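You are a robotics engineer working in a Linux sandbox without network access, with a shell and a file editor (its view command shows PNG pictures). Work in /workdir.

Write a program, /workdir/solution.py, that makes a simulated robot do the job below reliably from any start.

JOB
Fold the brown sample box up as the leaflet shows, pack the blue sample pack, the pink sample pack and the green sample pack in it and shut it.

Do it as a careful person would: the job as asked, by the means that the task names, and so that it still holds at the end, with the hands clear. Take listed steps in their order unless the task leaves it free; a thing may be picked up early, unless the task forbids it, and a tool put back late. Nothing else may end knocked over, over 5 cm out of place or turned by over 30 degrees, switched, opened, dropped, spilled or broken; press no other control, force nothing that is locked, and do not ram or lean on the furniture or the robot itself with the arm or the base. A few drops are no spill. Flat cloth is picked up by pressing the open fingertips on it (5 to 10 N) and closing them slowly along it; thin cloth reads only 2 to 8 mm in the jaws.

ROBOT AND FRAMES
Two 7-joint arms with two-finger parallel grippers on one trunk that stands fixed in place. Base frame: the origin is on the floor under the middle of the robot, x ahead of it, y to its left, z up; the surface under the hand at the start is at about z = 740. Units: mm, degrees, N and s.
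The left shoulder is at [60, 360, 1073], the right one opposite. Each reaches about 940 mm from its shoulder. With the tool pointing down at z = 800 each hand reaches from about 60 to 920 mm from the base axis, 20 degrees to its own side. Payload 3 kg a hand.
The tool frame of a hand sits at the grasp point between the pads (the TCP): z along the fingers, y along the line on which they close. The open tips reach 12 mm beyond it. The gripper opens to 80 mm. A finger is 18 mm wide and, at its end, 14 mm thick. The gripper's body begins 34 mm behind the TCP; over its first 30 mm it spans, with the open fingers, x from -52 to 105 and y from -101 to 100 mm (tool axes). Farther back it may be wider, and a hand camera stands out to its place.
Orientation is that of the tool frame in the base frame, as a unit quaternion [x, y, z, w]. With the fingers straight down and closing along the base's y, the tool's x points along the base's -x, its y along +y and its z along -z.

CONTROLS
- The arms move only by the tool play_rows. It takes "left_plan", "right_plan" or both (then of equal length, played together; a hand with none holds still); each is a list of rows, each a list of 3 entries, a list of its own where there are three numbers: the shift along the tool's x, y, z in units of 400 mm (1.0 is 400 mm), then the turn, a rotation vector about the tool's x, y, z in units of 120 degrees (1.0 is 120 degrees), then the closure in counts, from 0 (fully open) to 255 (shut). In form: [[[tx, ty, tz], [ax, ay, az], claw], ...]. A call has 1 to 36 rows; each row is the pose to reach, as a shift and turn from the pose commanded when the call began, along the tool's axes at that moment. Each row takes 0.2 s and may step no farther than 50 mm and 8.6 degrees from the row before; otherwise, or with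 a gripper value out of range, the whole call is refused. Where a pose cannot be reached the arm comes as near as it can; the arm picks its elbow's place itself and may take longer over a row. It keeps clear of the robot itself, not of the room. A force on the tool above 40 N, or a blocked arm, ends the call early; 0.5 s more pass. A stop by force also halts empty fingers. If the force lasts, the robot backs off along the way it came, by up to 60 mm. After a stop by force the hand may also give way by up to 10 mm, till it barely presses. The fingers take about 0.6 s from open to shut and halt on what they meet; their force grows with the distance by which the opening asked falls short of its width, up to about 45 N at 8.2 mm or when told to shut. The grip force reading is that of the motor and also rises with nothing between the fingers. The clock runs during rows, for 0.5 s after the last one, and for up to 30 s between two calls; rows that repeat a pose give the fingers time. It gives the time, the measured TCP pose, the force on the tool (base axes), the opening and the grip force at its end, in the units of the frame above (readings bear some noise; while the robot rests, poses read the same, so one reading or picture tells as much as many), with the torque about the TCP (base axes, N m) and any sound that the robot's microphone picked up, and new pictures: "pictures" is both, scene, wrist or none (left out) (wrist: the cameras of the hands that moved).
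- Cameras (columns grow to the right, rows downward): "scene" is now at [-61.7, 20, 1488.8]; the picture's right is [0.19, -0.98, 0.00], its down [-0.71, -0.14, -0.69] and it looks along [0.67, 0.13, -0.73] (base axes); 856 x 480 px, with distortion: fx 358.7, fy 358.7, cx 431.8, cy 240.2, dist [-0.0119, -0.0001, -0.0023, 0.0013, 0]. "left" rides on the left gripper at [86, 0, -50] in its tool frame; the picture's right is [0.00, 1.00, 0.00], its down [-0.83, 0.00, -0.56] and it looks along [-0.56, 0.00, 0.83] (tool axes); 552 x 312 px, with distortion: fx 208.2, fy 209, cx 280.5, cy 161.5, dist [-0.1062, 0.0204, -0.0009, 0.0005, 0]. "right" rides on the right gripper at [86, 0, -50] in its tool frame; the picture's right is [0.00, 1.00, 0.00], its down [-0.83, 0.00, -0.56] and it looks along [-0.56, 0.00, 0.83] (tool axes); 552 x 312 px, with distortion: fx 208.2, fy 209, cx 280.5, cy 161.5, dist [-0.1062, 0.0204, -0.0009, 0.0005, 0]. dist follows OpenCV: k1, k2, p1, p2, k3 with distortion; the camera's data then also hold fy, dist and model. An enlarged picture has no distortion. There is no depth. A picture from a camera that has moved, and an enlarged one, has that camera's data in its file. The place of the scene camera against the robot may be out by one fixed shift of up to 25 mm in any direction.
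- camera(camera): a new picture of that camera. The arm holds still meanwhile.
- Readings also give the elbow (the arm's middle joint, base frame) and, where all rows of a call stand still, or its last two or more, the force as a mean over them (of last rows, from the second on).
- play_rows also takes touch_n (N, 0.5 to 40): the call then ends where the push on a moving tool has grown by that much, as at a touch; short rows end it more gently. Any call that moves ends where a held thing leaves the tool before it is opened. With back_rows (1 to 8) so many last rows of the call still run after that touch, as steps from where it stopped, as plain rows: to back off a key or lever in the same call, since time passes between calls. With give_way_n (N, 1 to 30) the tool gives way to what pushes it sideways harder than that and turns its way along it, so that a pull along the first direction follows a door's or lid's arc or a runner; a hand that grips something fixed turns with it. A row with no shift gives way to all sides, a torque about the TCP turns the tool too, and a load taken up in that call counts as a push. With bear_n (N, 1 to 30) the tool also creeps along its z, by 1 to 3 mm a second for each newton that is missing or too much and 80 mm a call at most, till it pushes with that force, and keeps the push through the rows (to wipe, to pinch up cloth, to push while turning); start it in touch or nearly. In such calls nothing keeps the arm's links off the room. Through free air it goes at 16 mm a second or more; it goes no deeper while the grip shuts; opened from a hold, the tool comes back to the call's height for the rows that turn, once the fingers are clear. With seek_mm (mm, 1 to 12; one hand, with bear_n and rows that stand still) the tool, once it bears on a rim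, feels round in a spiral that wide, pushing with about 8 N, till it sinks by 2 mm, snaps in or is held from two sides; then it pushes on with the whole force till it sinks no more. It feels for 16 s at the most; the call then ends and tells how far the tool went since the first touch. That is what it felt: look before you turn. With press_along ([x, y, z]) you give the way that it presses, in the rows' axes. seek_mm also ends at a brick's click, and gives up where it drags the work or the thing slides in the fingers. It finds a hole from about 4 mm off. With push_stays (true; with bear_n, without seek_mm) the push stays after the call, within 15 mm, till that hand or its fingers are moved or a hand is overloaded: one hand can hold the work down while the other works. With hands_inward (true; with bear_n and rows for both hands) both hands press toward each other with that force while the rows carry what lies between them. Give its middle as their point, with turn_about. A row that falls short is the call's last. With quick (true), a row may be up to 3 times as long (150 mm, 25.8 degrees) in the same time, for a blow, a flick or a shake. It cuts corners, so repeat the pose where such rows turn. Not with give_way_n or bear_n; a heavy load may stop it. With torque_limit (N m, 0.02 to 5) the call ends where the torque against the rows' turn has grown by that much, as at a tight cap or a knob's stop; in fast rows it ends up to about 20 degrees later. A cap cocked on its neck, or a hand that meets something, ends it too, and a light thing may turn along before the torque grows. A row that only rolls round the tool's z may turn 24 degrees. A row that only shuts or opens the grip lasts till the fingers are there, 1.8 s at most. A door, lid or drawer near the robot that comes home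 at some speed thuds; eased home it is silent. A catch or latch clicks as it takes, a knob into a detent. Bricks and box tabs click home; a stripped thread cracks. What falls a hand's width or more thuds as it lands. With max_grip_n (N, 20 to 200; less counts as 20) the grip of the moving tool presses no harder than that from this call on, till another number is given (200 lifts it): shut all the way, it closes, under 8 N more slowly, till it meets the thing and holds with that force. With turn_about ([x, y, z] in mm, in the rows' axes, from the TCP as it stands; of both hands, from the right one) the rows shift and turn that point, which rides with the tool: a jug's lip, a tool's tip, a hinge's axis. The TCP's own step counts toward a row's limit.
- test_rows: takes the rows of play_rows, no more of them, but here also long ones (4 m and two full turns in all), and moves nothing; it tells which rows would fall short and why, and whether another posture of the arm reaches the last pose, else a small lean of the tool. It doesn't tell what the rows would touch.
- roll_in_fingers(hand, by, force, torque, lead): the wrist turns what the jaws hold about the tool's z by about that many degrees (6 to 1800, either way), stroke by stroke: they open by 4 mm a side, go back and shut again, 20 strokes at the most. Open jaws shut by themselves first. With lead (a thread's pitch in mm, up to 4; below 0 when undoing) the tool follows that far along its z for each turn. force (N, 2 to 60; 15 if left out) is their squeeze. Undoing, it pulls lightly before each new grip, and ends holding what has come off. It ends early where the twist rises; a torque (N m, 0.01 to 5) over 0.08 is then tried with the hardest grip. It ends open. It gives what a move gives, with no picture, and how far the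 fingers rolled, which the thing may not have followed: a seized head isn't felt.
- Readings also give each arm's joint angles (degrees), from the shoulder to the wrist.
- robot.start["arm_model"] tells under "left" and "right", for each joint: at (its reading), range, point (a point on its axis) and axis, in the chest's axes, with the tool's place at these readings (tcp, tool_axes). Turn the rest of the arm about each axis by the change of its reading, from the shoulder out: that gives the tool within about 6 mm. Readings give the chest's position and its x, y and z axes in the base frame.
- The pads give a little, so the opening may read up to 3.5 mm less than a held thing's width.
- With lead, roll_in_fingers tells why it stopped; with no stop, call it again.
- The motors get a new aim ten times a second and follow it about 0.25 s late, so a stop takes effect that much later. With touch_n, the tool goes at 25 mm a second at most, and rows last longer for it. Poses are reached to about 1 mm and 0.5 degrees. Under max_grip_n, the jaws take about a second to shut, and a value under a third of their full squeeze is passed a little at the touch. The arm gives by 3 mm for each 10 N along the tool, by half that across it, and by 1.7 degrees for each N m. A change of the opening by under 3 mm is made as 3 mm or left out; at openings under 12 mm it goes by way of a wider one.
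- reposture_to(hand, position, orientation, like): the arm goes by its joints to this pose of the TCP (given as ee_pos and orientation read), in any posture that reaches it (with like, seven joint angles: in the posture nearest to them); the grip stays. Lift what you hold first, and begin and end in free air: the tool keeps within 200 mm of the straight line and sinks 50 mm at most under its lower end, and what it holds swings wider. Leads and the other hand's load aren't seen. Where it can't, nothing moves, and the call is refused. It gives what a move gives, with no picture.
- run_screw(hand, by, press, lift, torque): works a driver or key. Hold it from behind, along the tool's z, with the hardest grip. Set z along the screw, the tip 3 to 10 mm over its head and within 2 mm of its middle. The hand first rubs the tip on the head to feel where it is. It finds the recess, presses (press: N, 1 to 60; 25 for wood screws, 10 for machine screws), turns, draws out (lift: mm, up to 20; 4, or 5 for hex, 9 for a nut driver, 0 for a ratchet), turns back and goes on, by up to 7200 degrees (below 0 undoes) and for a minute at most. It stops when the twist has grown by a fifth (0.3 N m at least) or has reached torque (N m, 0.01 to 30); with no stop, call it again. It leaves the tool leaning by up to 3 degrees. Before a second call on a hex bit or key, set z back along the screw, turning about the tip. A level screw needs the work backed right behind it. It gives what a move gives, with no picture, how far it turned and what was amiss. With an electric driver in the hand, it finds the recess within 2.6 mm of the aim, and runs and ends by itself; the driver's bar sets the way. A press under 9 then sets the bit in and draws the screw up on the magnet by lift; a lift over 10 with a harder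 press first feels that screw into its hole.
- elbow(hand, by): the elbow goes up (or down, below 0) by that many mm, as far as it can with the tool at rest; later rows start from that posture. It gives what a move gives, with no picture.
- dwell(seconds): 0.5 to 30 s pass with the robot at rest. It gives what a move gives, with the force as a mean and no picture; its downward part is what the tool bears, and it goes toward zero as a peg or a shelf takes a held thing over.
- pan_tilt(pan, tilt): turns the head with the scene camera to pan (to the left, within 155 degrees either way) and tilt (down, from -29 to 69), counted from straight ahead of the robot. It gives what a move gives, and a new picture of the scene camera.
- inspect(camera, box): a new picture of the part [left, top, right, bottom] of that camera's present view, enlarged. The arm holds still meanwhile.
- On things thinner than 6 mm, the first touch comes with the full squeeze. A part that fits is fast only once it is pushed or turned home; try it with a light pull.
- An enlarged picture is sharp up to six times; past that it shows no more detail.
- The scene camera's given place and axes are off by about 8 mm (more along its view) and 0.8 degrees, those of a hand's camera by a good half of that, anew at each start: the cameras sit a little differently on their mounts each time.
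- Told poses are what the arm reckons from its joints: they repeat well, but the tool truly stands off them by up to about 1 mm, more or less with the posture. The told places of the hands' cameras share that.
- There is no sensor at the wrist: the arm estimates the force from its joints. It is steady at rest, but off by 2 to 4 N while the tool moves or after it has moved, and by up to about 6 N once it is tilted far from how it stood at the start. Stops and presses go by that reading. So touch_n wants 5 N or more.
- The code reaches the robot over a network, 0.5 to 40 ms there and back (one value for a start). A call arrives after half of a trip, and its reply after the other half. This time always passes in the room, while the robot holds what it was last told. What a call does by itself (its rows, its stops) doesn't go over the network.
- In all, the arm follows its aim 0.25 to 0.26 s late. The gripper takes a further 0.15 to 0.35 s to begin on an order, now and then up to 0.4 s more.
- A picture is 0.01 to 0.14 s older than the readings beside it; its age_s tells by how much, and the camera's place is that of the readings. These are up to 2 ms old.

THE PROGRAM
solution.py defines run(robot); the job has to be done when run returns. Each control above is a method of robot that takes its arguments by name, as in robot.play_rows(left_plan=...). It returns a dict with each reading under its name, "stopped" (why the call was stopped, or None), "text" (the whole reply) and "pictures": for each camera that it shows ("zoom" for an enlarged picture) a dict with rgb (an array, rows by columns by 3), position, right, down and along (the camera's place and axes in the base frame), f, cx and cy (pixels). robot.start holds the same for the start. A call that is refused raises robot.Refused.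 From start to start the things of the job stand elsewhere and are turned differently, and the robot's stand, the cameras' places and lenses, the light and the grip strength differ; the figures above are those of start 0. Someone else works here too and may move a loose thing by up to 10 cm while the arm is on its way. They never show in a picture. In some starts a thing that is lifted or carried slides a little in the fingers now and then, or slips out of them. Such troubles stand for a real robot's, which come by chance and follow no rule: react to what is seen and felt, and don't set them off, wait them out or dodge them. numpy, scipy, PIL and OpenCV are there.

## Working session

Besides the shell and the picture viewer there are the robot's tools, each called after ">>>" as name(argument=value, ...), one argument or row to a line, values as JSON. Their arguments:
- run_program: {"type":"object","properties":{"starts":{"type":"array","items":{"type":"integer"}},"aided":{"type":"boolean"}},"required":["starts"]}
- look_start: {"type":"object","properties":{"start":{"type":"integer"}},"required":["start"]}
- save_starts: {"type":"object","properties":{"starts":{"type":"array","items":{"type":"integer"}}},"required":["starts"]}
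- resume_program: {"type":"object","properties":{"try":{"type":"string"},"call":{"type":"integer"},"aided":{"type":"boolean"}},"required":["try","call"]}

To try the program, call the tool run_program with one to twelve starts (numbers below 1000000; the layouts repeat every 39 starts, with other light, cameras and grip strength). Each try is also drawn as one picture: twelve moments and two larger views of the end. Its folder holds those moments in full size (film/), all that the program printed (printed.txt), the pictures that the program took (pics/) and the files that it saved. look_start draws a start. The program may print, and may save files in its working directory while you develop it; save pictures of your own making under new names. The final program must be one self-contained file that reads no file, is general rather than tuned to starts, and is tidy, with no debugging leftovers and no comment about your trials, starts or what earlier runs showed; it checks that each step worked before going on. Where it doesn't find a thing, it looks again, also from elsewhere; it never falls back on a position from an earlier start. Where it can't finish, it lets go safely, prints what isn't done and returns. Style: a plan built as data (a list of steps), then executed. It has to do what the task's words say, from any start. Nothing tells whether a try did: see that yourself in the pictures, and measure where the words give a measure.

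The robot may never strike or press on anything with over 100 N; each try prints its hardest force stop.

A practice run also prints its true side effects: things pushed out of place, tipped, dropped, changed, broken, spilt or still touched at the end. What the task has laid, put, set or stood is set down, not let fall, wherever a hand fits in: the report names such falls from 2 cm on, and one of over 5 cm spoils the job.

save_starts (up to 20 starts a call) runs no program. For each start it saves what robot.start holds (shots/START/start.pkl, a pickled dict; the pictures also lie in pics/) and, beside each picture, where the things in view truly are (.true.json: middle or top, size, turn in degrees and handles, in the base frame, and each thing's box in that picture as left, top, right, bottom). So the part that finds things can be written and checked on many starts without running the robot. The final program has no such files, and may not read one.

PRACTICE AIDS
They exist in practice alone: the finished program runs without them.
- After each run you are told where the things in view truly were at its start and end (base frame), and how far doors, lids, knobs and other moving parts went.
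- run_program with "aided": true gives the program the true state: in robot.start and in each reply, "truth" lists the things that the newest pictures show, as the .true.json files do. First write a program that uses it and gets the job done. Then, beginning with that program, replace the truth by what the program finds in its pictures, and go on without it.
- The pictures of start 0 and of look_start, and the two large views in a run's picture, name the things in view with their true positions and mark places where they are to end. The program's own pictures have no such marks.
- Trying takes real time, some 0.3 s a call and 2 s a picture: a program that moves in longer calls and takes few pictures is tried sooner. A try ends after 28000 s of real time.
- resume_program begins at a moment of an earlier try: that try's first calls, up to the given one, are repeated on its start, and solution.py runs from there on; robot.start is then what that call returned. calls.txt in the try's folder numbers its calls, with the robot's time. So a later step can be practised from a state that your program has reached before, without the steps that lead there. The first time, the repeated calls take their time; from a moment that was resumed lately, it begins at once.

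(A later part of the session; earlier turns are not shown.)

View /workdir/m.png

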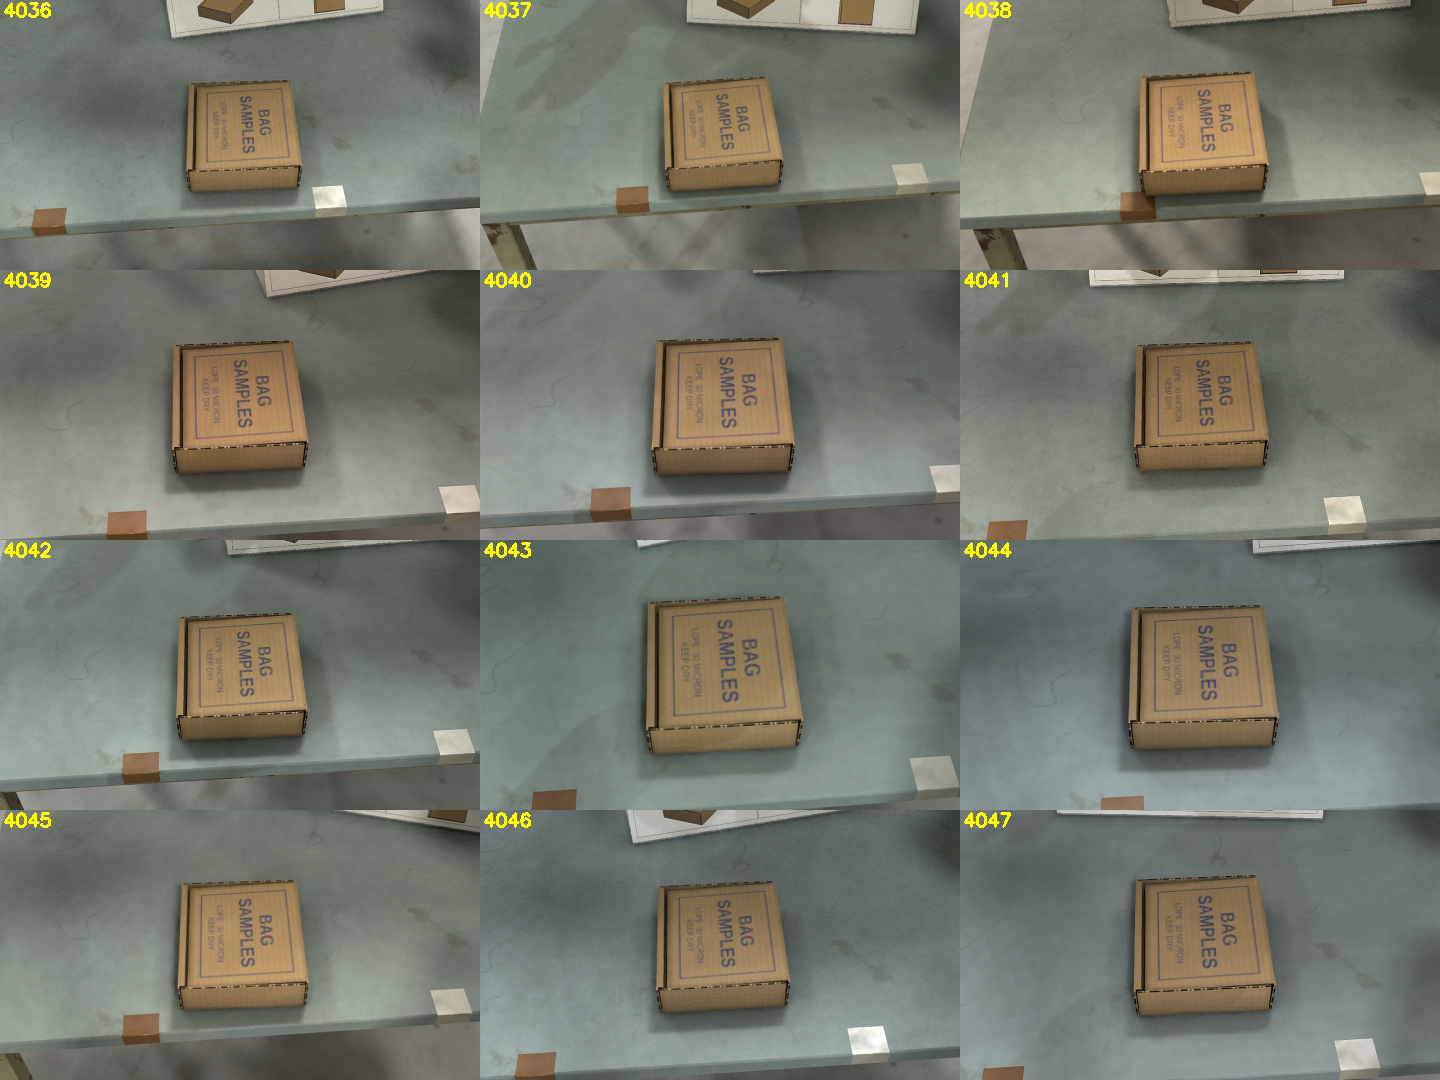

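>>> run_program(
  starts=[4048,4049,4050,4051,4052,4053,4054,4055,4056,4059,4061,4071],
  aided=false,
)

```text
start 4048: the program ran to its end; ended at 14 s after 6 calls; force stops 0; side effects: none; picture: runs/121_start4048/film.png
truly, at the start (base frame, mm): brown sample box middle [641.0, -136.0, 741.0], turned -149.0 degrees; blue sample pack middle [607.0, 206.0, 749.0], turned -6.0 degrees; brown sample box inside top [642.0, -138.0, 743.0], turned -149.0 degrees; pink sample pack middle [796.0, 250.0, 749.0], turned 131.0 degrees; green sample pack middle [762.0, 109.0, 749.0], turned 80.0 degrees; brown sample box back wall middle [695.0, -227.0, 741.0], turned to -0.0 degrees (shut 90.0, open 0.0); brown sample box right back ear middle [596.0, -286.0, 741.0], turned to 0.0 degrees (shut 90.0, open 0.0); brown sample box right side middle [542.0, -195.0, 741.0], turned to 0.0 degrees (shut 90.0, open 0.0); brown sample box left back ear middle [794.0, -167.0, 741.0], turned to 0.0 degrees (shut 90.0, open 0.0); brown sample box left side middle [740.0, -77.0, 741.0], turned to 0.0 degrees (shut 90.0, open 0.0); brown sample box lid middle [746.0, -313.0, 741.0], turned to 0.0 degrees (shut 90.0, open 0.0); brown sample box front wall middle [587.0, -45.0, 741.0], turned to -0.0 degrees (shut 90.0, open 0.0); brown sample box wall top middle [573.0, -22.0, 741.0], turned to -0.0 degrees (shut 90.0, open 0.0); brown sample box right lid wing middle [657.0, -370.0, 741.0], turned to 0.0 degrees (shut 90.0, open 0.0); brown sample box left lid wing middle [839.0, -262.0, 741.0], turned to 0.0 degrees (shut 90.0, open 0.0); brown sample box right front ear middle [487.0, -103.0, 741.0], turned to -0.0 degrees (shut 90.0, open 0.0)
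truly, at the end (base frame, mm): brown sample box middle [641.0, -136.0, 741.0], turned -149.0 degrees; blue sample pack middle [607.0, 206.0, 749.0], turned -6.0 degrees; brown sample box inside top [642.0, -138.0, 743.0], turned -149.0 degrees; pink sample pack middle [796.0, 250.0, 749.0], turned 131.0 degrees; green sample pack middle [762.0, 109.0, 749.0], turned 80.0 degrees; brown sample box right lid wing middle [657.0, -370.0, 741.0], turned to 0.0 degrees (shut 90.0, open 0.0); brown sample box right back ear middle [596.0, -286.0, 741.0], turned to 0.0 degrees (shut 90.0, open 0.0); brown sample box right side middle [542.0, -195.0, 741.0], turned to 0.0 degrees (shut 90.0, open 0.0); brown sample box lid middle [746.0, -313.0, 741.0], turned to 0.0 degrees (shut 90.0, open 0.0); brown sample box lid flap middle [796.0, -396.0, 741.0], turned to 0.0 degrees (shut 90.0, open 0.0); brown sample box back wall middle [695.0, -227.0, 741.0], turned to -0.0 degrees (shut 90.0, open 0.0); brown sample box right front ear middle [487.0, -103.0, 741.0], turned to -0.0 degrees (shut 90.0, open 0.0)
truly, parts that move: brown sample box back wall turns from 90 (shut) to 0 (open) degrees: -0 at the start, -0 to -0 on the way, -0 at the end; brown sample box right back ear turns from 90 (shut) to 0 (open) degrees: 0 at the start, 0 to 0 on the way, 0 at the end; brown sample box right side turns from 90 (shut) to 0 (open) degrees: 0 at the start, 0 to 0 on the way, 0 at the end; brown sample box left back ear turns from 90 (shut) to 0 (open) degrees: 0 at the start, 0 to 0 on the way, 0 at the end; brown sample box left side turns from 90 (shut) to 0 (open) degrees: 0 at the start, 0 to 0 on the way, 0 at the end; brown sample box lid turns from 90 (shut) to 0 (open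) degrees: 0 at the start, 0 to 0 on the way, 0 at the end; brown sample box front wall turns from 90 (shut) to 0 (open) degrees: -0 at the start, -0 to -0 on the way, -0 at the end; brown sample box wall top turns from 90 (shut) to 0 (open) degrees: -0 at the start, -0 to -0 on the way, -0 at the end
Nothing is done: reposture_to was refused: it found no way there; nothing moved

start 4049: the program ran to its end; ended at 859 s after 470 calls; force stops 0; side effects: none; picture: runs/121_start4049/film.png
truly, at the start (base frame, mm): brown sample box middle [687.0, -308.0, 741.0], turned -170.0 degrees; blue sample pack middle [594.0, 185.0, 749.0], turned -2.0 degrees; brown sample box inside top [687.0, -310.0, 743.0], turned -170.0 degrees; pink sample pack middle [618.0, 44.0, 749.0], turned -87.0 degrees; green sample pack middle [790.0, 69.0, 749.0], turned 60.0 degrees; brown sample box right side middle [573.0, -327.0, 741.0], turned to 0.0 degrees (shut 90.0, open 0.0); brown sample box right front ear middle [555.0, -221.0, 741.0], turned to -0.0 degrees (shut 90.0, open 0.0); brown sample box right back ear middle [590.0, -431.0, 741.0], turned to 0.0 degrees (shut 90.0, open 0.0); brown sample box front wall middle [669.0, -204.0, 741.0], turned to -0.0 degrees (shut 90.0, open 0.0); brown sample box wall top middle [665.0, -177.0, 741.0], turned to -0.0 degrees (shut 90.0, open 0.0); brown sample box back wall middle [704.0, -412.0, 741.0], turned to -0.0 degrees (shut 90.0, open 0.0); brown sample box inner wall middle [660.0, -150.0, 741.0], turned to 0.0 degrees (shut 90.0, open 0.0); brown sample box left side middle [801.0, -289.0, 741.0], turned to 0.0 degrees (shut 90.0, open 0.0); brown sample box right lid wing middle [617.0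, -532.0, 741.0], turned to 0.0 degrees (shut 90.0, open 0.0); brown sample box left front ear middle [783.0, -183.0, 741.0], turned to -0.0 degrees (shut 90.0, open 0.0); brown sample box lid middle [721.0, -511.0, 741.0], turned to 0.0 degrees (shut 90.0, open 0.0)
truly, at the end (base frame, mm): brown sample box middle [580.0, -43.0, 741.0], turned 179.0 degrees; blue sample pack middle [628.0, -49.0, 752.0], turned 88.0 degrees; pink sample pack middle [588.0, -51.0, 752.0], turned -92.0 degrees; green sample pack middle [542.0, -45.0, 752.0], turned 88.0 degrees; brown sample box right back ear middle [513.0, -120.0, 766.0], turned to 89.5 degrees (shut 90.0, open 0.0); brown sample box back wall middle [578.0, -126.0, 766.0], turned to 87.5 degrees (shut 90.0, open 0.0); brown sample box left back ear middle [643.0, -123.0, 766.0], turned to 89.5 degrees (shut 90.0, open 0.0)
truly, parts that move: brown sample box right side turns from 90 (shut) to 0 (open) degrees: 0 at the start, 0 to 136.6 on the way, 89.6 at the end; brown sample box right front ear turns from 90 (shut) to 0 (open) degrees: -0 at the start, -4.2 to 135.1 on the way, 89.6 at the end; brown sample box right back ear turns from 90 (shut) to 0 (open) degrees: 0 at the start, -4.2 to 162.5 on the way, 89.5 at the end; brown sample box front wall turns from 90 (shut) to 0 (open) degrees: -0 at the start, -0.5 to 90.8 on the way, 89.4 at the end; brown sample box wall top turns from 90 (shut) to 0 (open) degrees: -0 at the start, -0.4 to 89.6 on the way, 89.3 at the end; brown sample box back wall turns from 90 (shut) to 0 (open) degrees: -0 at the start, -0.4 to 90.5 on the way, 87.5 at the end; brown sample box inner wall turns from 90 (shut) to 0 (open) degrees: 0 at the start, 0 to 110.7 on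 the way, 90 at the end; brown sample box left side turns from 90 (shut) to 0 (open) degrees: 0 at the start, 0 to 138.3 on the way, 89.6 at the end
pack the blue pack: stopped in row 6 (left hand): the held thing left the tool; the commanded pose is now the measured one
pack the pink pack: stopped in row 10 (left hand): the held thing left the tool; the commanded pose is now the measured one

start 4050: the program ran to its end; ended at 710 s after 363 calls; force stops 0; side effects: none; picture: runs/121_start4050/film.png
truly, at the start (base frame, mm): brown sample box middle [549.0, -33.0, 741.0], turned 145.0 degrees; blue sample pack middle [435.0, 219.0, 749.0], turned 145.0 degrees; brown sample box inside top [548.0, -34.0, 743.0], turned 145.0 degrees; pink sample pack middle [607.0, 288.0, 749.0], turned -156.0 degrees; green sample pack middle [726.0, 191.0, 749.0], turned -84.0 degrees; brown sample box back wall middle [488.0, -120.0, 741.0], turned to -0.0 degrees (shut 90.0, open 0.0); brown sample box right back ear middle [394.0, -53.0, 741.0], turned to 0.0 degrees (shut 90.0, open 0.0); brown sample box right front ear middle [515.0, 121.0, 741.0], turned to -0.0 degrees (shut 90.0, open 0.0); brown sample box right side middle [454.0, 33.0, 741.0], turned to 0.0 degrees (shut 90.0, open 0.0); brown sample box lid middle [431.0, -202.0, 741.0], turned to 0.0 degrees (shut 90.0, open 0.0); brown sample box left back ear middle [583.0, -185.0, 741.0], turned to 0.0 degrees (shut 90.0, open 0.0); brown sample box right lid wing middle [343.0, -144.0, 741.0], turned to 0.0 degrees (shut 90.0, open 0.0); brown sample box left side middle [644.0, -99.0, 741.0], turned to 0.0 degrees (shut 90.0, open 0.0); brown sample box front wall middle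 [609.0, 54.0, 741.0], turned to -0.0 degrees (shut 90.0, open 0.0); brown sample box wall top middle [625.0, 77.0, 741.0], turned to -0.0 degrees (shut 90.0, open 0.0); brown sample box left lid wing middle [516.0, -265.0, 741.0], turned to 0.0 degrees (shut 90.0, open 0.0)
truly, at the end (base frame, mm): brown sample box middle [497.0, -39.0, 741.0], turned -180.0 degrees; blue sample pack middle [547.0, -42.0, 752.0], turned 90.0 degrees; brown sample box inside top [497.0, -40.0, 743.0], turned -180.0 degrees; pink sample pack middle [507.0, -44.0, 752.0], turned -90.0 degrees; green sample pack middle [456.0, -41.0, 752.0], turned -90.0 degrees; brown sample box back wall middle [497.0, -121.0, 766.0], turned to 87.5 degrees (shut 90.0, open 0.0); brown sample box right back ear middle [432.0, -117.0, 766.0], turned to 89.5 degrees (shut 90.0, open 0.0); brown sample box left back ear middle [562.0, -117.0, 766.0], turned to 89.4 degrees (shut 90.0, open 0.0)
truly, parts that move: brown sample box back wall turns from 90 (shut) to 0 (open) degrees: -0 at the start, -1 to 90.5 on the way, 87.5 at the end; brown sample box right back ear turns from 90 (shut) to 0 (open) degrees: 0 at the start, -5.8 to 164 on the way, 89.5 at the end; brown sample box right front ear turns from 90 (shut) to 0 (open) degrees: -0 at the start, -5.8 to 135.5 on the way, 89.6 at the end; brown sample box right side turns from 90 (shut) to 0 (open) degrees: 0 at the start, 0 to 137.3 on the way, 89.6 at the end; brown sample box lid turns from 90 (shut) to 0 (open) degrees: 0 at the start, -1 to 94.9 on the way, 94.9 at the end; brown sample box left back ear turns from 90 (shut) to 0 (open) degrees: 0 at the start, -7.2 to 166.1 on the way, 89.4 at the end; brown sample box right lid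 wing turns from 90 (shut) to 0 (open) degrees: 0 at the start, 0 to 156.9 on the way, 90.3 at the end; brown sample box left side turns from 90 (shut) to 0 (open) degrees: 0 at the start, 0 to 138 on the way, 89.6 at the end

start 4051: the program ran to its end; ended at 747 s after 401 calls; force stops 0; side effects: none; picture: runs/121_start4051/film.png
truly, at the start (base frame, mm): brown sample box middle [687.0, -129.0, 741.0], turned -172.0 degrees; blue sample pack middle [614.0, 216.0, 749.0], turned 0.0 degrees; brown sample box inside top [687.0, -130.0, 743.0], turned -172.0 degrees; pink sample pack middle [705.0, 126.0, 749.0], turned -3.0 degrees; green sample pack middle [661.0, 338.0, 749.0], turned 3.0 degrees; brown sample box right side middle [572.0, -145.0, 741.0], turned to 0.0 degrees (shut 90.0, open 0.0); brown sample box right front ear middle [557.0, -39.0, 741.0], turned to -0.0 degrees (shut 90.0, open 0.0); brown sample box right back ear middle [588.0, -250.0, 741.0], turned to 0.0 degrees (shut 90.0, open 0.0); brown sample box front wall middle [671.0, -24.0, 741.0], turned to -0.0 degrees (shut 90.0, open 0.0); brown sample box back wall middle [702.0, -233.0, 741.0], turned to -0.0 degrees (shut 90.0, open 0.0); brown sample box wall top middle [668.0, 3.0, 741.0], turned to -0.0 degrees (shut 90.0, open 0.0); brown sample box inner wall middle [664.0, 30.0, 741.0], turned to 0.0 degrees (shut 90.0, open 0.0); brown sample box right lid wing middle [613.0, -351.0, 741.0], turned to 0.0 degrees (shut 90.0, open 0.0); brown sample box left side middle [801.0, -112.0, 741.0], turned to 0.0 degrees (shut 90.0, open 0.0); brown sample box left front ear middle [786.0, -6.0, 741.0], turned to -0.0 degrees (shut 90.0, open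 0.0); brown sample box lid middle [717.0, -333.0, 741.0], turned to 0.0 degrees (shut 90.0, open 0.0)
truly, at the end (base frame, mm): brown sample box middle [573.0, -47.0, 741.0], turned 179.0 degrees; blue sample pack middle [624.0, -53.0, 752.0], turned 88.0 degrees; pink sample pack middle [584.0, -53.0, 752.0], turned 88.0 degrees; green sample pack middle [530.0, -51.0, 752.0], turned 89.0 degrees; brown sample box right back ear middle [507.0, -125.0, 766.0], turned to 89.4 degrees (shut 90.0, open 0.0); brown sample box back wall middle [572.0, -130.0, 766.0], turned to 87.6 degrees (shut 90.0, open 0.0); brown sample box left back ear middle [637.0, -127.0, 766.0], turned to 89.4 degrees (shut 90.0, open 0.0)
truly, parts that move: brown sample box right side turns from 90 (shut) to 0 (open) degrees: 0 at the start, 0 to 137 on the way, 89.6 at the end; brown sample box right front ear turns from 90 (shut) to 0 (open) degrees: -0 at the start, -5.2 to 135.8 on the way, 89.6 at the end; brown sample box right back ear turns from 90 (shut) to 0 (open) degrees: 0 at the start, -5.2 to 167.8 on the way, 89.4 at the end; brown sample box front wall turns from 90 (shut) to 0 (open) degrees: -0 at the start, -1.7 to 90.8 on the way, 89.4 at the end; brown sample box back wall turns from 90 (shut) to 0 (open) degrees: -0 at the start, -0.3 to 90.5 on the way, 87.6 at the end; brown sample box wall top turns from 90 (shut) to 0 (open) degrees: -0 at the start, -0.4 to 89.4 on the way, 89.1 at the end; brown sample box inner wall turns from 90 (shut) to 0 (open) degrees: 0 at the start, 0 to 113.1 on the way, 90.1 at the end; brown sample box right lid wing turns from 90 (shut) to 0 (open) degrees: 0 at the start, 0 to 158.5 on the way, 91 at the end
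pack the pink pack: stopped in row 5 (left hand): the held thing left the tool; the commanded pose is now the measured one

start 4052: the program ran to its end; ended at 740 s after 373 calls; force stops 0; side effects: none; picture: runs/121_start4052/film.png
truly, at the start (base frame, mm): brown sample box middle [658.0, -112.0, 741.0], turned -180.0 degrees; blue sample pack middle [572.0, 310.0, 749.0], turned -19.0 degrees; brown sample box inside top [658.0, -114.0, 743.0], turned -180.0 degrees; pink sample pack middle [715.0, 179.0, 749.0], turned 132.0 degrees; green sample pack middle [816.0, 301.0, 749.0], turned 162.0 degrees; brown sample box right side middle [543.0, -113.0, 741.0], turned to 0.0 degrees (shut 90.0, open 0.0); brown sample box right back ear middle [543.0, -218.0, 741.0], turned to 0.0 degrees (shut 90.0, open 0.0); brown sample box right front ear middle [542.0, -5.0, 741.0], turned to -0.0 degrees (shut 90.0, open 0.0); brown sample box back wall middle [659.0, -218.0, 741.0], turned to -0.0 degrees (shut 90.0, open 0.0); brown sample box right lid wing middle [554.0, -322.0, 741.0], turned to 0.0 degrees (shut 90.0, open 0.0); brown sample box front wall middle [658.0, -7.0, 741.0], turned to -0.0 degrees (shut 90.0, open 0.0); brown sample box lid middle [659.0, -319.0, 741.0], turned to 0.0 degrees (shut 90.0, open 0.0); brown sample box wall top middle [658.0, 21.0, 741.0], turned to -0.0 degrees (shut 90.0, open 0.0); brown sample box inner wall middle [658.0, 48.0, 741.0], turned to 0.0 degrees (shut 90.0, open 0.0); brown sample box left side middle [774.0, -112.0, 741.0], turned to 0.0 degrees (shut 90.0, open 0.0); brown sample box left back ear middle [774.0, -217.0, 741.0], turned to 0.0 degrees (shut 90.0, open 0.0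)
truly, at the end (base frame, mm): brown sample box middle [601.0, -37.0, 741.0], turned 180.0 degrees; blue sample pack middle [652.0, -40.0, 752.0], turned -90.0 degrees; brown sample box inside top [601.0, -38.0, 743.0], turned 180.0 degrees; pink sample pack middle [612.0, -40.0, 752.0], turned 90.0 degrees; green sample pack middle [560.0, -38.0, 752.0], turned 90.0 degrees; brown sample box right back ear middle [536.0, -115.0, 766.0], turned to 89.6 degrees (shut 90.0, open 0.0); brown sample box back wall middle [601.0, -119.0, 766.0], turned to 87.5 degrees (shut 90.0, open 0.0)
truly, parts that move: brown sample box right side turns from 90 (shut) to 0 (open) degrees: 0 at the start, 0 to 136.7 on the way, 89.6 at the end; brown sample box right back ear turns from 90 (shut) to 0 (open) degrees: 0 at the start, -4.5 to 166.6 on the way, 89.6 at the end; brown sample box right front ear turns from 90 (shut) to 0 (open) degrees: -0 at the start, -4.6 to 136.2 on the way, 89.6 at the end; brown sample box back wall turns from 90 (shut) to 0 (open) degrees: -0 at the start, -0.4 to 90.5 on the way, 87.5 at the end; brown sample box right lid wing turns from 90 (shut) to 0 (open) degrees: 0 at the start, -1.4 to 158.1 on the way, 90.9 at the end; brown sample box front wall turns from 90 (shut) to 0 (open) degrees: -0 at the start, -1.6 to 90.7 on the way, 89.4 at the end; brown sample box lid turns from 90 (shut) to 0 (open) degrees: 0 at the start, -1.2 to 94.7 on the way, 94.7 at the end; brown sample box wall top turns from 90 (shut) to 0 (open) degrees: -0 at the start, -0.4 to 88.5 on the way, 88.4 at the end

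start 4053: the program ran to its end; ended at 792 s after 434 calls; force stops 0; side effects: none; picture: runs/121_start4053/film.png
truly, at the start (base frame, mm): brown sample box middle [698.0, -204.0, 741.0], turned 147.0 degrees; blue sample pack middle [538.0, 200.0, 749.0], turned -40.0 degrees; brown sample box inside top [697.0, -206.0, 743.0], turned 147.0 degrees; pink sample pack middle [680.0, 63.0, 749.0], turned -105.0 degrees; green sample pack middle [809.0, 81.0, 749.0], turned -26.0 degrees; brown sample box right lid wing middle [495.0, -322.0, 741.0], turned to 0.0 degrees (shut 90.0, open 0.0); brown sample box right back ear middle [544.0, -229.0, 741.0], turned to 0.0 degrees (shut 90.0, open 0.0); brown sample box lid middle [585.0, -377.0, 741.0], turned to 0.0 degrees (shut 90.0, open 0.0); brown sample box back wall middle [640.0, -293.0, 741.0], turned to -0.0 degrees (shut 90.0, open 0.0); brown sample box right side middle [602.0, -141.0, 741.0], turned to 0.0 degrees (shut 90.0, open 0.0); brown sample box lid flap middle [533.0, -457.0, 741.0], turned to 0.0 degrees (shut 90.0, open 0.0); brown sample box left lid wing middle [672.0, -437.0, 741.0], turned to 0.0 degrees (shut 90.0, open 0.0); brown sample box left back ear middle [737.0, -355.0, 741.0], turned to 0.0 degrees (shut 90.0, open 0.0); brown sample box right front ear middle [660.0, -51.0, 741.0], turned to -0.0 degrees (shut 90.0, open 0.0); brown sample box left side middle [795.0, -267.0, 741.0], turned to 0.0 degrees (shut 90.0, open 0.0); brown sample box front wall middle [756.0, -116.0, 741.0], turned to -0.0 degrees (shut 90.0, open 0.0)
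truly, at the end (base frame, mm): brown sample box middle [574.0, -51.0, 741.0], turned 180.0 degrees; blue sample pack middle [625.0, -55.0, 752.0], turned -91.0 degrees; brown sample box inside top [574.0, -53.0, 743.0], turned 180.0 degrees; pink sample pack middle [585.0, -57.0, 752.0], turned -91.0 degrees; green sample pack middle [532.0, -57.0, 752.0], turned -91.0 degrees; brown sample box right back ear middle [508.0, -129.0, 766.0], turned to 89.5 degrees (shut 90.0, open 0.0); brown sample box back wall middle [573.0, -133.0, 766.0], turned to 88.2 degrees (shut 90.0, open 0.0); brown sample box left back ear middle [638.0, -130.0, 766.0], turned to 89.5 degrees (shut 90.0, open 0.0)
truly, parts that move: brown sample box right lid wing turns from 90 (shut) to 0 (open) degrees: 0 at the start, 0 to 156 on the way, 89.8 at the end; brown sample box right back ear turns from 90 (shut) to 0 (open) degrees: 0 at the start, -6.2 to 166.7 on the way, 89.5 at the end; brown sample box lid turns from 90 (shut) to 0 (open) degrees: 0 at the start, -1.1 to 94.1 on the way, 94.1 at the end; brown sample box back wall turns from 90 (shut) to 0 (open) degrees: -0 at the start, -0.3 to 90.5 on the way, 88.2 at the end; brown sample box right side turns from 90 (shut) to 0 (open) degrees: 0 at the start, 0 to 137.5 on the way, 89.5 at the end; brown sample box lid flap turns from 90 (shut) to 0 (open) degrees: 0 at the start, 0 to 108.4 on the way, 85.8 at the end; brown sample box left lid wing turns from 90 (shut) to 0 (open) degrees: 0 at the start, 0 to 158.2 on the way, 91 at the end; brown sample box left back ear turns from 90 (shut) to 0 (open) degrees: 0 at the start, -8.3 to 164.8 on the way, 89.5 at the end
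pack the pink pack: stopped in row 10 (left hand): the held thing left the tool; the commanded pose is now the measured one

start 4054: the program ran to its end; ended at 824 s after 440 calls; force stops 1, the hardest at 40 N; side effects: none; picture: runs/121_start4054/film.png
truly, at the start (base frame, mm): brown sample box middle [585.0, -271.0, 741.0], turned -174.0 degrees; blue sample pack middle [468.0, 84.0, 749.0], turned 72.0 degrees; brown sample box inside top [586.0, -273.0, 743.0], turned -174.0 degrees; pink sample pack middle [653.0, 58.0, 749.0], turned -16.0 degrees; green sample pack middle [793.0, 86.0, 749.0], turned -42.0 degrees; brown sample box right side middle [471.0, -284.0, 741.0], turned to 0.0 degrees (shut 90.0, open 0.0); brown sample box right back ear middle [482.0, -389.0, 741.0], turned to 0.0 degrees (shut 90.0, open 0.0); brown sample box right front ear middle [459.0, -177.0, 741.0], turned to -0.0 degrees (shut 90.0, open 0.0); brown sample box back wall middle [597.0, -376.0, 741.0], turned to -0.0 degrees (shut 90.0, open 0.0); brown sample box right lid wing middle [504.0, -491.0, 741.0], turned to 0.0 degrees (shut 90.0, open 0.0); brown sample box front wall middle [574.0, -166.0, 741.0], turned to -0.0 degrees (shut 90.0, open 0.0); brown sample box lid middle [608.0, -476.0, 741.0], turned to 0.0 degrees (shut 90.0, open 0.0); brown sample box wall top middle [571.0, -139.0, 741.0], turned to -0.0 degrees (shut 90.0, open 0.0); brown sample box inner wall middle [568.0, -112.0, 741.0], turned to 0.0 degrees (shut 90.0, open 0.0); brown sample box left side middle [700.0, -259.0, 741.0], turned to 0.0 degrees (shut 90.0, open 0.0); brown sample box left back ear middle [712.0, -363.0, 741.0], turned to 0.0 degrees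 (shut 90.0, open 0.0)
truly, at the end (base frame, mm): brown sample box middle [506.0, -38.0, 741.0], turned 180.0 degrees; blue sample pack middle [555.0, -40.0, 752.0], turned 88.0 degrees; pink sample pack middle [514.0, -40.0, 752.0], turned -92.0 degrees; green sample pack middle [466.0, -39.0, 752.0], turned -91.0 degrees; brown sample box back wall middle [505.0, -121.0, 766.0], turned to 87.5 degrees (shut 90.0, open 0.0); brown sample box right back ear middle [440.0, -116.0, 766.0], turned to 89.5 degrees (shut 90.0, open 0.0); brown sample box left back ear middle [570.0, -117.0, 766.0], turned to 89.5 degrees (shut 90.0, open 0.0)
truly, parts that move: brown sample box right side turns from 90 (shut) to 0 (open) degrees: 0 at the start, 0 to 136.2 on the way, 89.6 at the end; brown sample box right back ear turns from 90 (shut) to 0 (open) degrees: 0 at the start, -3.6 to 164 on the way, 89.5 at the end; brown sample box right front ear turns from 90 (shut) to 0 (open) degrees: -0 at the start, -3.6 to 136.3 on the way, 89.6 at the end; brown sample box back wall turns from 90 (shut) to 0 (open) degrees: -0 at the start, -1.4 to 90.5 on the way, 87.5 at the end; brown sample box right lid wing turns from 90 (shut) to 0 (open) degrees: 0 at the start, -0.9 to 157.8 on the way, 90.8 at the end; brown sample box front wall turns from 90 (shut) to 0 (open) degrees: -0 at the start, -0.1 to 90.6 on the way, 89.4 at the end; brown sample box lid turns from 90 (shut) to 0 (open) degrees: 0 at the start, -1.1 to 94.9 on the way, 94.9 at the end; brown sample box wall top turns from 90 (shut) to 0 (open) degrees: -0 at the start, -0.4 to 88.4 on the way, 88 at the end
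fold the near side up: stopped in row 1 (left hand): the force on the tool passed its limit at 40 N (the readings are from after the stop); the commanded pose is now the measured one

start 4055: the program ran to its end; ended at 550 s after 294 calls; force stops 0; side effects: none; picture: runs/121_start4055/film.png
truly, at the start (base frame, mm): brown sample box middle [649.0, -147.0, 741.0], turned 142.0 degrees; blue sample pack middle [650.0, 159.0, 749.0], turned -18.0 degrees; brown sample box inside top [648.0, -148.0, 743.0], turned 142.0 degrees; pink sample pack middle [842.0, 187.0, 749.0], turned -109.0 degrees; green sample pack middle [541.0, 123.0, 749.0], turned -85.0 degrees; brown sample box back wall middle [583.0, -230.0, 741.0], turned to -0.0 degrees (shut 90.0, open 0.0); brown sample box lid middle [521.0, -309.0, 741.0], turned to -0.0 degrees (shut 90.0, open 0.0); brown sample box right back ear middle [493.0, -158.0, 741.0], turned to 0.0 degrees (shut 90.0, open 0.0); brown sample box right lid wing middle [436.0, -246.0, 741.0], turned to 0.0 degrees (shut 90.0, open 0.0); brown sample box left back ear middle [674.0, -301.0, 741.0], turned to 0.0 degrees (shut 90.0, open 0.0); brown sample box right side middle [558.0, -75.0, 741.0], turned to 0.0 degrees (shut 90.0, open 0.0); brown sample box left lid wing middle [602.0, -377.0, 741.0], turned to 0.0 degrees (shut 90.0, open 0.0); brown sample box lid flap middle [462.0, -384.0, 741.0], turned to 0.0 degrees (shut 90.0, open 0.0); brown sample box left side middle [740.0, -218.0, 741.0], turned to 0.0 degrees (shut 90.0, open 0.0); brown sample box front wall middle [714.0, -64.0, 741.0], turned to -0.0 degrees (shut 90.0, open 0.0); brown sample box right front ear middle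 [624.0, 9.0, 741.0], turned to -0.0 degrees (shut 90.0, open 0.0)
truly, at the end (base frame, mm): brown sample box middle [565.0, -37.0, 741.0], turned -180.0 degrees; blue sample pack middle [622.0, 238.0, 749.0], turned -90.0 degrees; brown sample box inside top [565.0, -39.0, 743.0], turned -180.0 degrees; pink sample pack middle [842.0, 187.0, 749.0], turned -109.0 degrees; green sample pack middle [547.0, 237.0, 749.0], turned -90.0 degrees; brown sample box lid flap middle [566.0, -339.0, 742.0], turned to 0.1 degrees (shut 90.0, open 0.0); brown sample box right lid wing middle [460.0, -246.0, 742.0], turned to -0.0 degrees (shut 90.0, open 0.0); brown sample box lid middle [566.0, -243.0, 742.0], turned to -0.0 degrees (shut 90.0, open 0.0); brown sample box left lid wing middle [671.0, -246.0, 742.0], turned to 0.2 degrees (shut 90.0, open 0.0); brown sample box right back ear middle [497.0, -121.0, 769.0], turned to 78.3 degrees (shut 90.0, open 0.0); brown sample box back wall middle [566.0, -143.0, 742.0], turned to 0.0 degrees (shut 90.0, open 0.0); brown sample box left back ear middle [635.0, -121.0, 769.0], turned to 77.5 degrees (shut 90.0, open 0.0)
truly, parts that move: brown sample box back wall turns from 90 (shut) to 0 (open) degrees: -0 at the start, -0.5 to 0.1 on the way, 0 at the end; brown sample box lid turns from 90 (shut) to 0 (open) degrees: -0 at the start, -0.1 to 0.2 on the way, -0 at the end; brown sample box right back ear turns from 90 (shut) to 0 (open) degrees: 0 at the start, -6 to 136.3 on the way, 78.3 at the end; brown sample box right lid wing turns from 90 (shut) to 0 (open) degrees: 0 at the start, 0 to 0 on the way, -0 at the end; brown sample box left back ear turns from 90 (shut) to 0 (open) degrees: 0 at the start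, -6.4 to 135.6 on the way, 77.5 at the end; brown sample box right side turns from 90 (shut) to 0 (open) degrees: 0 at the start, 0 to 137.4 on the way, 81.2 at the end; brown sample box left lid wing turns from 90 (shut) to 0 (open) degrees: 0 at the start, 0 to 0.2 on the way, 0.2 at the end; brown sample box lid flap turns from 90 (shut) to 0 (open) degrees: 0 at the start, 0 to 0.1 on the way, 0.1 at the end
Not done: roll the inner wall over; click the tabs in; press the back ears in; raise the back wall; fold the near wing up; fold the far wing up; fold the flap up; set the tray down; set the tray well on the table; press the tabs home; pack the blue pack; pack the pink pack; make room for the green pack; pack the green pack; leave room for the wings; shut the lid

start 4056: the program ran to its end; ended at 779 s after 408 calls; force stops 0; side effects: none; picture: runs/121_start4056/film.png
truly, at the start (base frame, mm): brown sample box middle [584.0, -14.0, 741.0], turned 164.0 degrees; blue sample pack middle [631.0, 334.0, 749.0], turned -32.0 degrees; brown sample box inside top [584.0, -16.0, 743.0], turned 164.0 degrees; pink sample pack middle [495.0, 218.0, 749.0], turned 74.0 degrees; green sample pack middle [853.0, 240.0, 749.0], turned -73.0 degrees; brown sample box back wall middle [555.0, -116.0, 741.0], turned to -0.0 degrees (shut 90.0, open 0.0); brown sample box lid middle [527.0, -212.0, 741.0], turned to -0.0 degrees (shut 90.0, open 0.0); brown sample box right front ear middle [503.0, 121.0, 741.0], turned to -0.0 degrees (shut 90.0, open 0.0); brown sample box left lid wing middle [627.0, -244.0, 741.0], turned to 0.0 degrees (shut 90.0, open 0.0); brown sample box left back ear middle [666.0, -147.0, 741.0], turned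 to 0.0 degrees (shut 90.0, open 0.0); brown sample box right lid wing middle [425.0, -186.0, 741.0], turned to 0.0 degrees (shut 90.0, open 0.0); brown sample box right back ear middle [444.0, -83.0, 741.0], turned to 0.0 degrees (shut 90.0, open 0.0); brown sample box lid flap middle [500.0, -304.0, 741.0], turned to 0.0 degrees (shut 90.0, open 0.0); brown sample box left side middle [695.0, -46.0, 741.0], turned to 0.0 degrees (shut 90.0, open 0.0); brown sample box right side middle [473.0, 18.0, 741.0], turned to -0.0 degrees (shut 90.0, open 0.0); brown sample box inner wall middle [628.0, 140.0, 741.0], turned to 0.0 degrees (shut 90.0, open 0.0)
truly, at the end (base frame, mm): brown sample box middle [572.0, -38.0, 741.0], turned 178.0 degrees; blue sample pack middle [621.0, -40.0, 752.0], turned -92.0 degrees; pink sample pack middle [581.0, -47.0, 752.0], turned 88.0 degrees; green sample pack middle [531.0, -36.0, 752.0], turned -93.0 degrees; brown sample box right back ear middle [504.0, -114.0, 766.0], turned to 89.4 degrees (shut 90.0, open 0.0); brown sample box back wall middle [569.0, -120.0, 766.0], turned to 87.7 degrees (shut 90.0, open 0.0); brown sample box left back ear middle [634.0, -118.0, 766.0], turned to 89.4 degrees (shut 90.0, open 0.0)
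truly, parts that move: brown sample box back wall turns from 90 (shut) to 0 (open) degrees: -0 at the start, -0.9 to 90.5 on the way, 87.7 at the end; brown sample box lid turns from 90 (shut) to 0 (open) degrees: -0 at the start, -1 to 94.8 on the way, 94.8 at the end; brown sample box right front ear turns from 90 (shut) to 0 (open) degrees: -0 at the start, -5.5 to 136.9 on the way, 89.6 at the end; brown sample box left lid wing turns from 90 (shut) to 0 (open) degrees: 0 at the start, 0 to 159.2 on the way, 91.7 at the end; brown sample box left back ear turns from 90 (shut) to 0 (open) degrees: 0 at the start, -4.9 to 163.4 on the way, 89.4 at the end; brown sample box right lid wing turns from 90 (shut) to 0 (open) degrees: 0 at the start, -0.1 to 157.8 on the way, 91 at the end; brown sample box right back ear turns from 90 (shut) to 0 (open) degrees: 0 at the start, -5.5 to 166.9 on the way, 89.4 at the end; brown sample box lid flap turns from 90 (shut) to 0 (open) degrees: 0 at the start, 0 to 103.6 on the way, 84.9 at the end
fold the far side up: the fingertip has slipped off the edge

start 4059: the program ran to its end; ended at 788 s after 423 calls; force stops 0; side effects: none; picture: runs/121_start4059/film.png
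truly, at the start (base frame, mm): brown sample box middle [628.0, -246.0, 741.0], turned 162.0 degrees; blue sample pack middle [482.0, 98.0, 749.0], turned 145.0 degrees; brown sample box inside top [627.0, -248.0, 743.0], turned 162.0 degrees; pink sample pack middle [651.0, 173.0, 749.0], turned -127.0 degrees; green sample pack middle [713.0, 69.0, 749.0], turned -165.0 degrees; brown sample box right side middle [518.0, -210.0, 741.0], turned to 0.0 degrees (shut 90.0, open 0.0); brown sample box right back ear middle [485.0, -310.0, 741.0], turned to 0.0 degrees (shut 90.0, open 0.0); brown sample box right front ear middle [552.0, -108.0, 741.0], turned to -0.0 degrees (shut 90.0, open 0.0); brown sample box back wall middle [594.0, -347.0, 741.0], turned to -0.0 degrees (shut 90.0, open 0.0); brown sample box right lid wing middle [462.0, -412.0, 741.0], turned to 0.0 degrees (shut 90.0, open 0.0); brown sample box front wall middle [661.0, -146.0, 741.0], turned to -0.0 degrees (shut 90.0, open 0.0); brown sample box wall top middle [670.0, -120.0, 741.0], turned to -0.0 degrees (shut 90.0, open 0.0); brown sample box inner wall middle [678.0, -94.0, 741.0], turned to 0.0 degrees (shut 90.0, open 0.0); brown sample box lid middle [563.0, -442.0, 741.0], turned to 0.0 degrees (shut 90.0, open 0.0); brown sample box left side middle [738.0, -283.0, 741.0], turned to 0.0 degrees (shut 90.0, open 0.0); brown sample box left back ear middle [704.0, -383.0, 741.0], turned to 0.0 degrees (shut 90.0, open 0.0)
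truly, at the end (base frame, mm): brown sample box middle [575.0, -44.0, 741.0], turned 178.0 degrees; blue sample pack middle [625.0, -48.0, 752.0], turned 88.0 degrees; brown sample box inside top [575.0, -46.0, 743.0], turned 178.0 degrees; pink sample pack middle [584.0, -48.0, 752.0], turned -92.0 degrees; green sample pack middle [535.0, -47.0, 752.0], turned -92.0 degrees; brown sample box right back ear middle [508.0, -120.0, 766.0], turned to 89.4 degrees (shut 90.0, open 0.0); brown sample box back wall middle [573.0, -126.0, 766.0], turned to 87.7 degrees (shut 90.0, open 0.0); brown sample box left back ear middle [637.0, -125.0, 766.0], turned to 89.4 degrees (shut 90.0, open 0.0)
truly, parts that move: brown sample box right side turns from 90 (shut) to 0 (open) degrees: 0 at the start, 0 to 136.4 on the way, 89.6 at the end; brown sample box right back ear turns from 90 (shut) to 0 (open) degrees: 0 at the start, -3.8 to 166.6 on the way, 89.4 at the end; brown sample box right front ear turns from 90 (shut) to 0 (open) degrees: -0 at the start, -3.8 to 136 on the way, 89.6 at the end; brown sample box back wall turns from 90 (shut) to 0 (open) degrees: -0 at the start, -0.2 to 90.5 on the way, 87.7 at the end; brown sample box right lid wing turns from 90 (shut) to 0 (open) degrees: 0 at the start, 0 to 157 on the way, 90.2 at the end; brown sample box front wall turns from 90 (shut) to 0 (open) degrees: -0 at the start, -0.1 to 90.9 on the way, 89.4 at the end; brown sample box wall top turns from 90 (shut) to 0 (open) degrees: -0 at the start, -0.4 to 89.6 on the way, 89.4 at the end; brown sample box inner wall turns from 90 (shut) to 0 (open) degrees: 0 at the start, 0 to 112.5 on the way, 89.8 at the end

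start 4061: the program ran to its end; ended at 755 s after 398 calls; force stops 0; side effects: none; picture: runs/121_start4061/film.png
truly, at the start (base frame, mm): brown sample box middle [666.0, -48.0, 741.0], turned -163.0 degrees; blue sample pack middle [526.0, 204.0, 749.0], turned -142.0 degrees; brown sample box inside top [666.0, -49.0, 743.0], turned -163.0 degrees; pink sample pack middle [645.0, 331.0, 749.0], turned 164.0 degrees; green sample pack middle [768.0, 338.0, 749.0], turned 123.0 degrees; brown sample box right side middle [556.0, -82.0, 741.0], turned to 0.0 degrees (shut 90.0, open 0.0); brown sample box right front ear middle [524.0, 20.0, 741.0], turned to -0.0 degrees (shut 90.0, open 0.0); brown sample box right back ear middle [587.0, -183.0, 741.0], turned to 0.0 degrees (shut 90.0, open 0.0); brown sample box front wall middle [634.0, 53.0, 741.0], turned to -0.0 degrees (shut 90.0, open 0.0); brown sample box wall top middle [626.0, 79.0, 741.0], turned to -0.0 degrees (shut 90.0, open 0.0); brown sample box inner wall middle [618.0, 105.0, 741.0], turned to 0.0 degrees (shut 90.0, open 0.0); brown sample box back wall middle [698.0, -149.0, 741.0], turned to -0.0 degrees (shut 90.0, open 0.0); brown sample box right lid wing middle [628.0, -279.0, 741.0], turned to 0.0 degrees (shut 90.0, open 0.0); brown sample box left side middle [776.0, -13.0, 741.0], turned to 0.0 degrees (shut 90.0, open 0.0); brown sample box lid middle [728.0, -244.0, 741.0], turned to 0.0 degrees (shut 90.0, open 0.0); brown sample box left front ear middle [744.0, 90.0, 741.0], turned to -0.0 degrees (shut 90.0, open 0.0)
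truly, at the end (base frame, mm): brown sample box middle [574.0, -44.0, 741.0], turned 178.0 degrees; blue sample pack middle [624.0, -48.0, 752.0], turned -93.0 degrees; pink sample pack middle [584.0, -48.0, 752.0], turned 87.0 degrees; green sample pack middle [534.0, -44.0, 752.0], turned 87.0 degrees; brown sample box right back ear middle [506.0, -120.0, 766.0], turned to 89.4 degrees (shut 90.0, open 0.0); brown sample box back wall middle [571.0, -127.0, 766.0], turned to 87.8 degrees (shut 90.0, open 0.0); brown sample box left back ear middle [635.0, -126.0, 766.0], turned to 89.4 degrees (shut 90.0, open 0.0)
truly, parts that move: brown sample box right side turns from 90 (shut) to 0 (open) degrees: 0 at the start, 0 to 135.9 on the way, 89.6 at the end; brown sample box right front ear turns from 90 (shut) to 0 (open) degrees: -0 at the start, -3 to 135.8 on the way, 89.6 at the end; brown sample box right back ear turns from 90 (shut) to 0 (open) degrees: 0 at the start, -3 to 164.6 on the way, 89.4 at the end; brown sample box front wall turns from 90 (shut) to 0 (open) degrees: -0 at the start, -1.1 to 90.7 on the way, 89.4 at the end; brown sample box wall top turns from 90 (shut) to 0 (open) degrees: -0 at the start, -0.4 to 88.6 on the way, 88.2 at the end; brown sample box inner wall turns from 90 (shut) to 0 (open) degrees: 0 at the start, 0 to 111.5 on the way, 90.9 at the end; brown sample box back wall turns from 90 (shut) to 0 (open) degrees: -0 at the start, -0.1 to 90.5 on the way, 87.8 at the end; brown sample box right lid wing turns from 90 (shut) to 0 (open) degrees: 0 at the start, 0 to 155.4 on the way, 89.5 at the end
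pack the blue pack: stopped in row 6 (left hand): the held thing left the tool; the commanded pose is now the measured one

start 4071: the program ran to its end; ended at 799 s after 428 calls; force stops 1, the hardest at 40 N; side effects: none; picture: runs/121_start4071/film.png
truly, at the start (base frame, mm): brown sample box middle [516.0, -193.0, 741.0], turned 171.0 degrees; blue sample pack middle [345.0, 145.0, 749.0], turned 38.0 degrees; brown sample box inside top [516.0, -194.0, 743.0], turned 171.0 degrees; pink sample pack middle [436.0, 33.0, 749.0], turned -13.0 degrees; green sample pack middle [485.0, 132.0, 749.0], turned 93.0 degrees; brown sample box left back ear middle [614.0, -315.0, 741.0], turned to 0.0 degrees (shut 90.0, open 0.0); brown sample box left side middle [631.0, -211.0, 741.0], turned to 0.0 degrees (shut 90.0, open 0.0); brown sample box back wall middle [500.0, -297.0, 741.0], turned to -0.0 degrees (shut 90.0, open 0.0); leaflet middle [795.0, -140.0, 873.0], turned -93.0 degrees; brown sample box left lid wing middle [587.0, -416.0, 741.0], turned to 0.0 degrees (shut 90.0, open 0.0); brown sample box lid middle [484.0, -396.0, 741.0], turned to 0.0 degrees (shut 90.0, open 0.0); brown sample box inner wall middle [542.0, -35.0, 741.0], turned to 0.0 degrees (shut 90.0, open 0.0); brown sample box left front ear middle [647.0, -105.0, 741.0], turned to -0.0 degrees (shut 90.0, open 0.0); brown sample box front wall middle [533.0, -88.0, 741.0], turned to -0.0 degrees (shut 90.0, open 0.0); brown sample box right back ear middle [386.0, -278.0, 741.0], turned to 0.0 degrees (shut 90.0, open 0.0); brown sample box wall top middle [538.0, -61.0, 741.0], turned to -0.0 degrees (shut 90.0, open 0.0)
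truly, at the end (base frame, mm): brown sample box middle [446.0, -41.0, 741.0], turned 178.0 degrees; blue sample pack middle [495.0, -43.0, 752.0], turned 88.0 degrees; pink sample pack middle [454.0, -42.0, 752.0], turned -92.0 degrees; green sample pack middle [408.0, -39.0, 752.0], turned 88.0 degrees; brown sample box back wall middle [443.0, -123.0, 766.0], turned to 87.5 degrees (shut 90.0, open 0.0); brown sample box left back ear middle [508.0, -121.0, 766.0], turned to 89.5 degrees (shut 90.0, open 0.0); brown sample box right back ear middle [379.0, -117.0, 766.0], turned to 89.5 degrees (shut 90.0, open 0.0)
truly, parts that move: brown sample box left back ear turns from 90 (shut) to 0 (open) degrees: 0 at the start, -7.5 to 170.2 on the way, 89.5 at the end; brown sample box left side turns from 90 (shut) to 0 (open) degrees: 0 at the start, 0 to 138.2 on the way, 89.6 at the end; brown sample box back wall turns from 90 (shut) to 0 (open) degrees: -0 at the start, -0.4 to 90.5 on the way, 87.5 at the end; brown sample box left lid wing turns from 90 (shut) to 0 (open) degrees: 0 at the start, 0 to 159.4 on the way, 91.6 at the end; brown sample box lid turns from 90 (shut) to 0 (open) degrees: 0 at the start, -1.1 to 94.9 on the way, 94.9 at the end; brown sample box inner wall turns from 90 (shut) to 0 (open) degrees: 0 at the start, -0.3 to 112.6 on the way, 90.2 at the end; brown sample box left front ear turns from 90 (shut) to 0 (open) degrees: -0 at the start, -7.6 to 136.6 on the way, 89.6 at the end; brown sample box front wall turns from 90 (shut) to 0 (open) degrees: -0 at the start, -0.2 to 90.8 on the way, 89.4 at the end
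fold the near side up: stopped in row 3 (right hand): the force on the tool passed its limit at 40 N (the readings are from after the stop); the commanded pose is now the measured one
```

```bash
cd /workdir && cat runs/121_start4048/calls.txt | cut -c1-400; cat runs/121_start4048/printed.txt; ls runs/121_start4048 runs/121_start4048/pics; echo; tail -40 runs/121_start4055/calls.txt | cut -c1-260; cat runs/121_start4055/printed.txt; ls runs/121_start4055/pics | tail -20
```

```text
1 4.0 s reposture_to
2 5.3 s play_rows
3 9.0 s play_rows
4 9.7 s reposture_to
5 13.9 s reposture_to
Nothing is done: reposture_to was refused: it found no way there; nothing moved
runs/121_start4048:
calls.txt
film
film.png
pics
printed.txt
solution.py

runs/121_start4048/pics:
000_left.json
000_left.png
000_right.json
000_right.png
000_scene.json
000_scene.png

255 473.2 s play_rows
256 476.9 s play_rows
257 480.1 s reposture_to
258 480.1 s camera
259 481.4 s inspect
260 486.8 s play_rows
261 486.8 s inspect
262 488.2 s play_rows
263 489.3 s play_rows
264 490.0 s play_rows
265 495.3 s play_rows
266 496.6 s play_rows
267 498.4 s play_rows
268 501.1 s play_rows
269 502.9 s play_rows
270 504.4 s play_rows
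271 506.3 s play_rows
272 508.1 s play_rows
273 509.6 s play_rows
274 511.3 s play_rows
275 513.0 s play_rows
276 514.6 s play_rows
277 516.1 s play_rows
278 517.8 s play_rows
279 519.2 s play_rows
280 520.3 s play_rows
281 521.0 s play_rows
282 521.8 s play_rows
283 525.9 s play_rows
284 530.0 s play_rows
285 534.6 s play_rows
286 537.1 s play_rows
287 538.1 s play_rows
288 539.6 s play_rows
289 541.2 s play_rows
290 542.1 s play_rows
291 545.8 s play_rows
292 548.8 s reposture_to
293 548.8 s camera
294 550.1 s inspect
Not done: roll the inner wall over; click the tabs in; press the back ears in; raise the back wall; fold the near wing up; fold the far wing up; fold the flap up; set the tray down; set the tray well on the table; press the tabs home; pack the blue pack; pack the pink pack; make room for the green pack; pack the green pack; leave room for the wings; shut the lid
230_zoom.json
230_zoom.png
232_zoom.json
232_zoom.png
266_scene.json
266_scene.png
267_zoom.json
267_zoom.png
269_zoom.json
269_zoom.png
294_scene.json
294_scene.png
295_zoom.json
295_zoom.png
297_zoom.json
297_zoom.png
331_scene.json
331_scene.png
332_zoom.json
332_zoom.png
```

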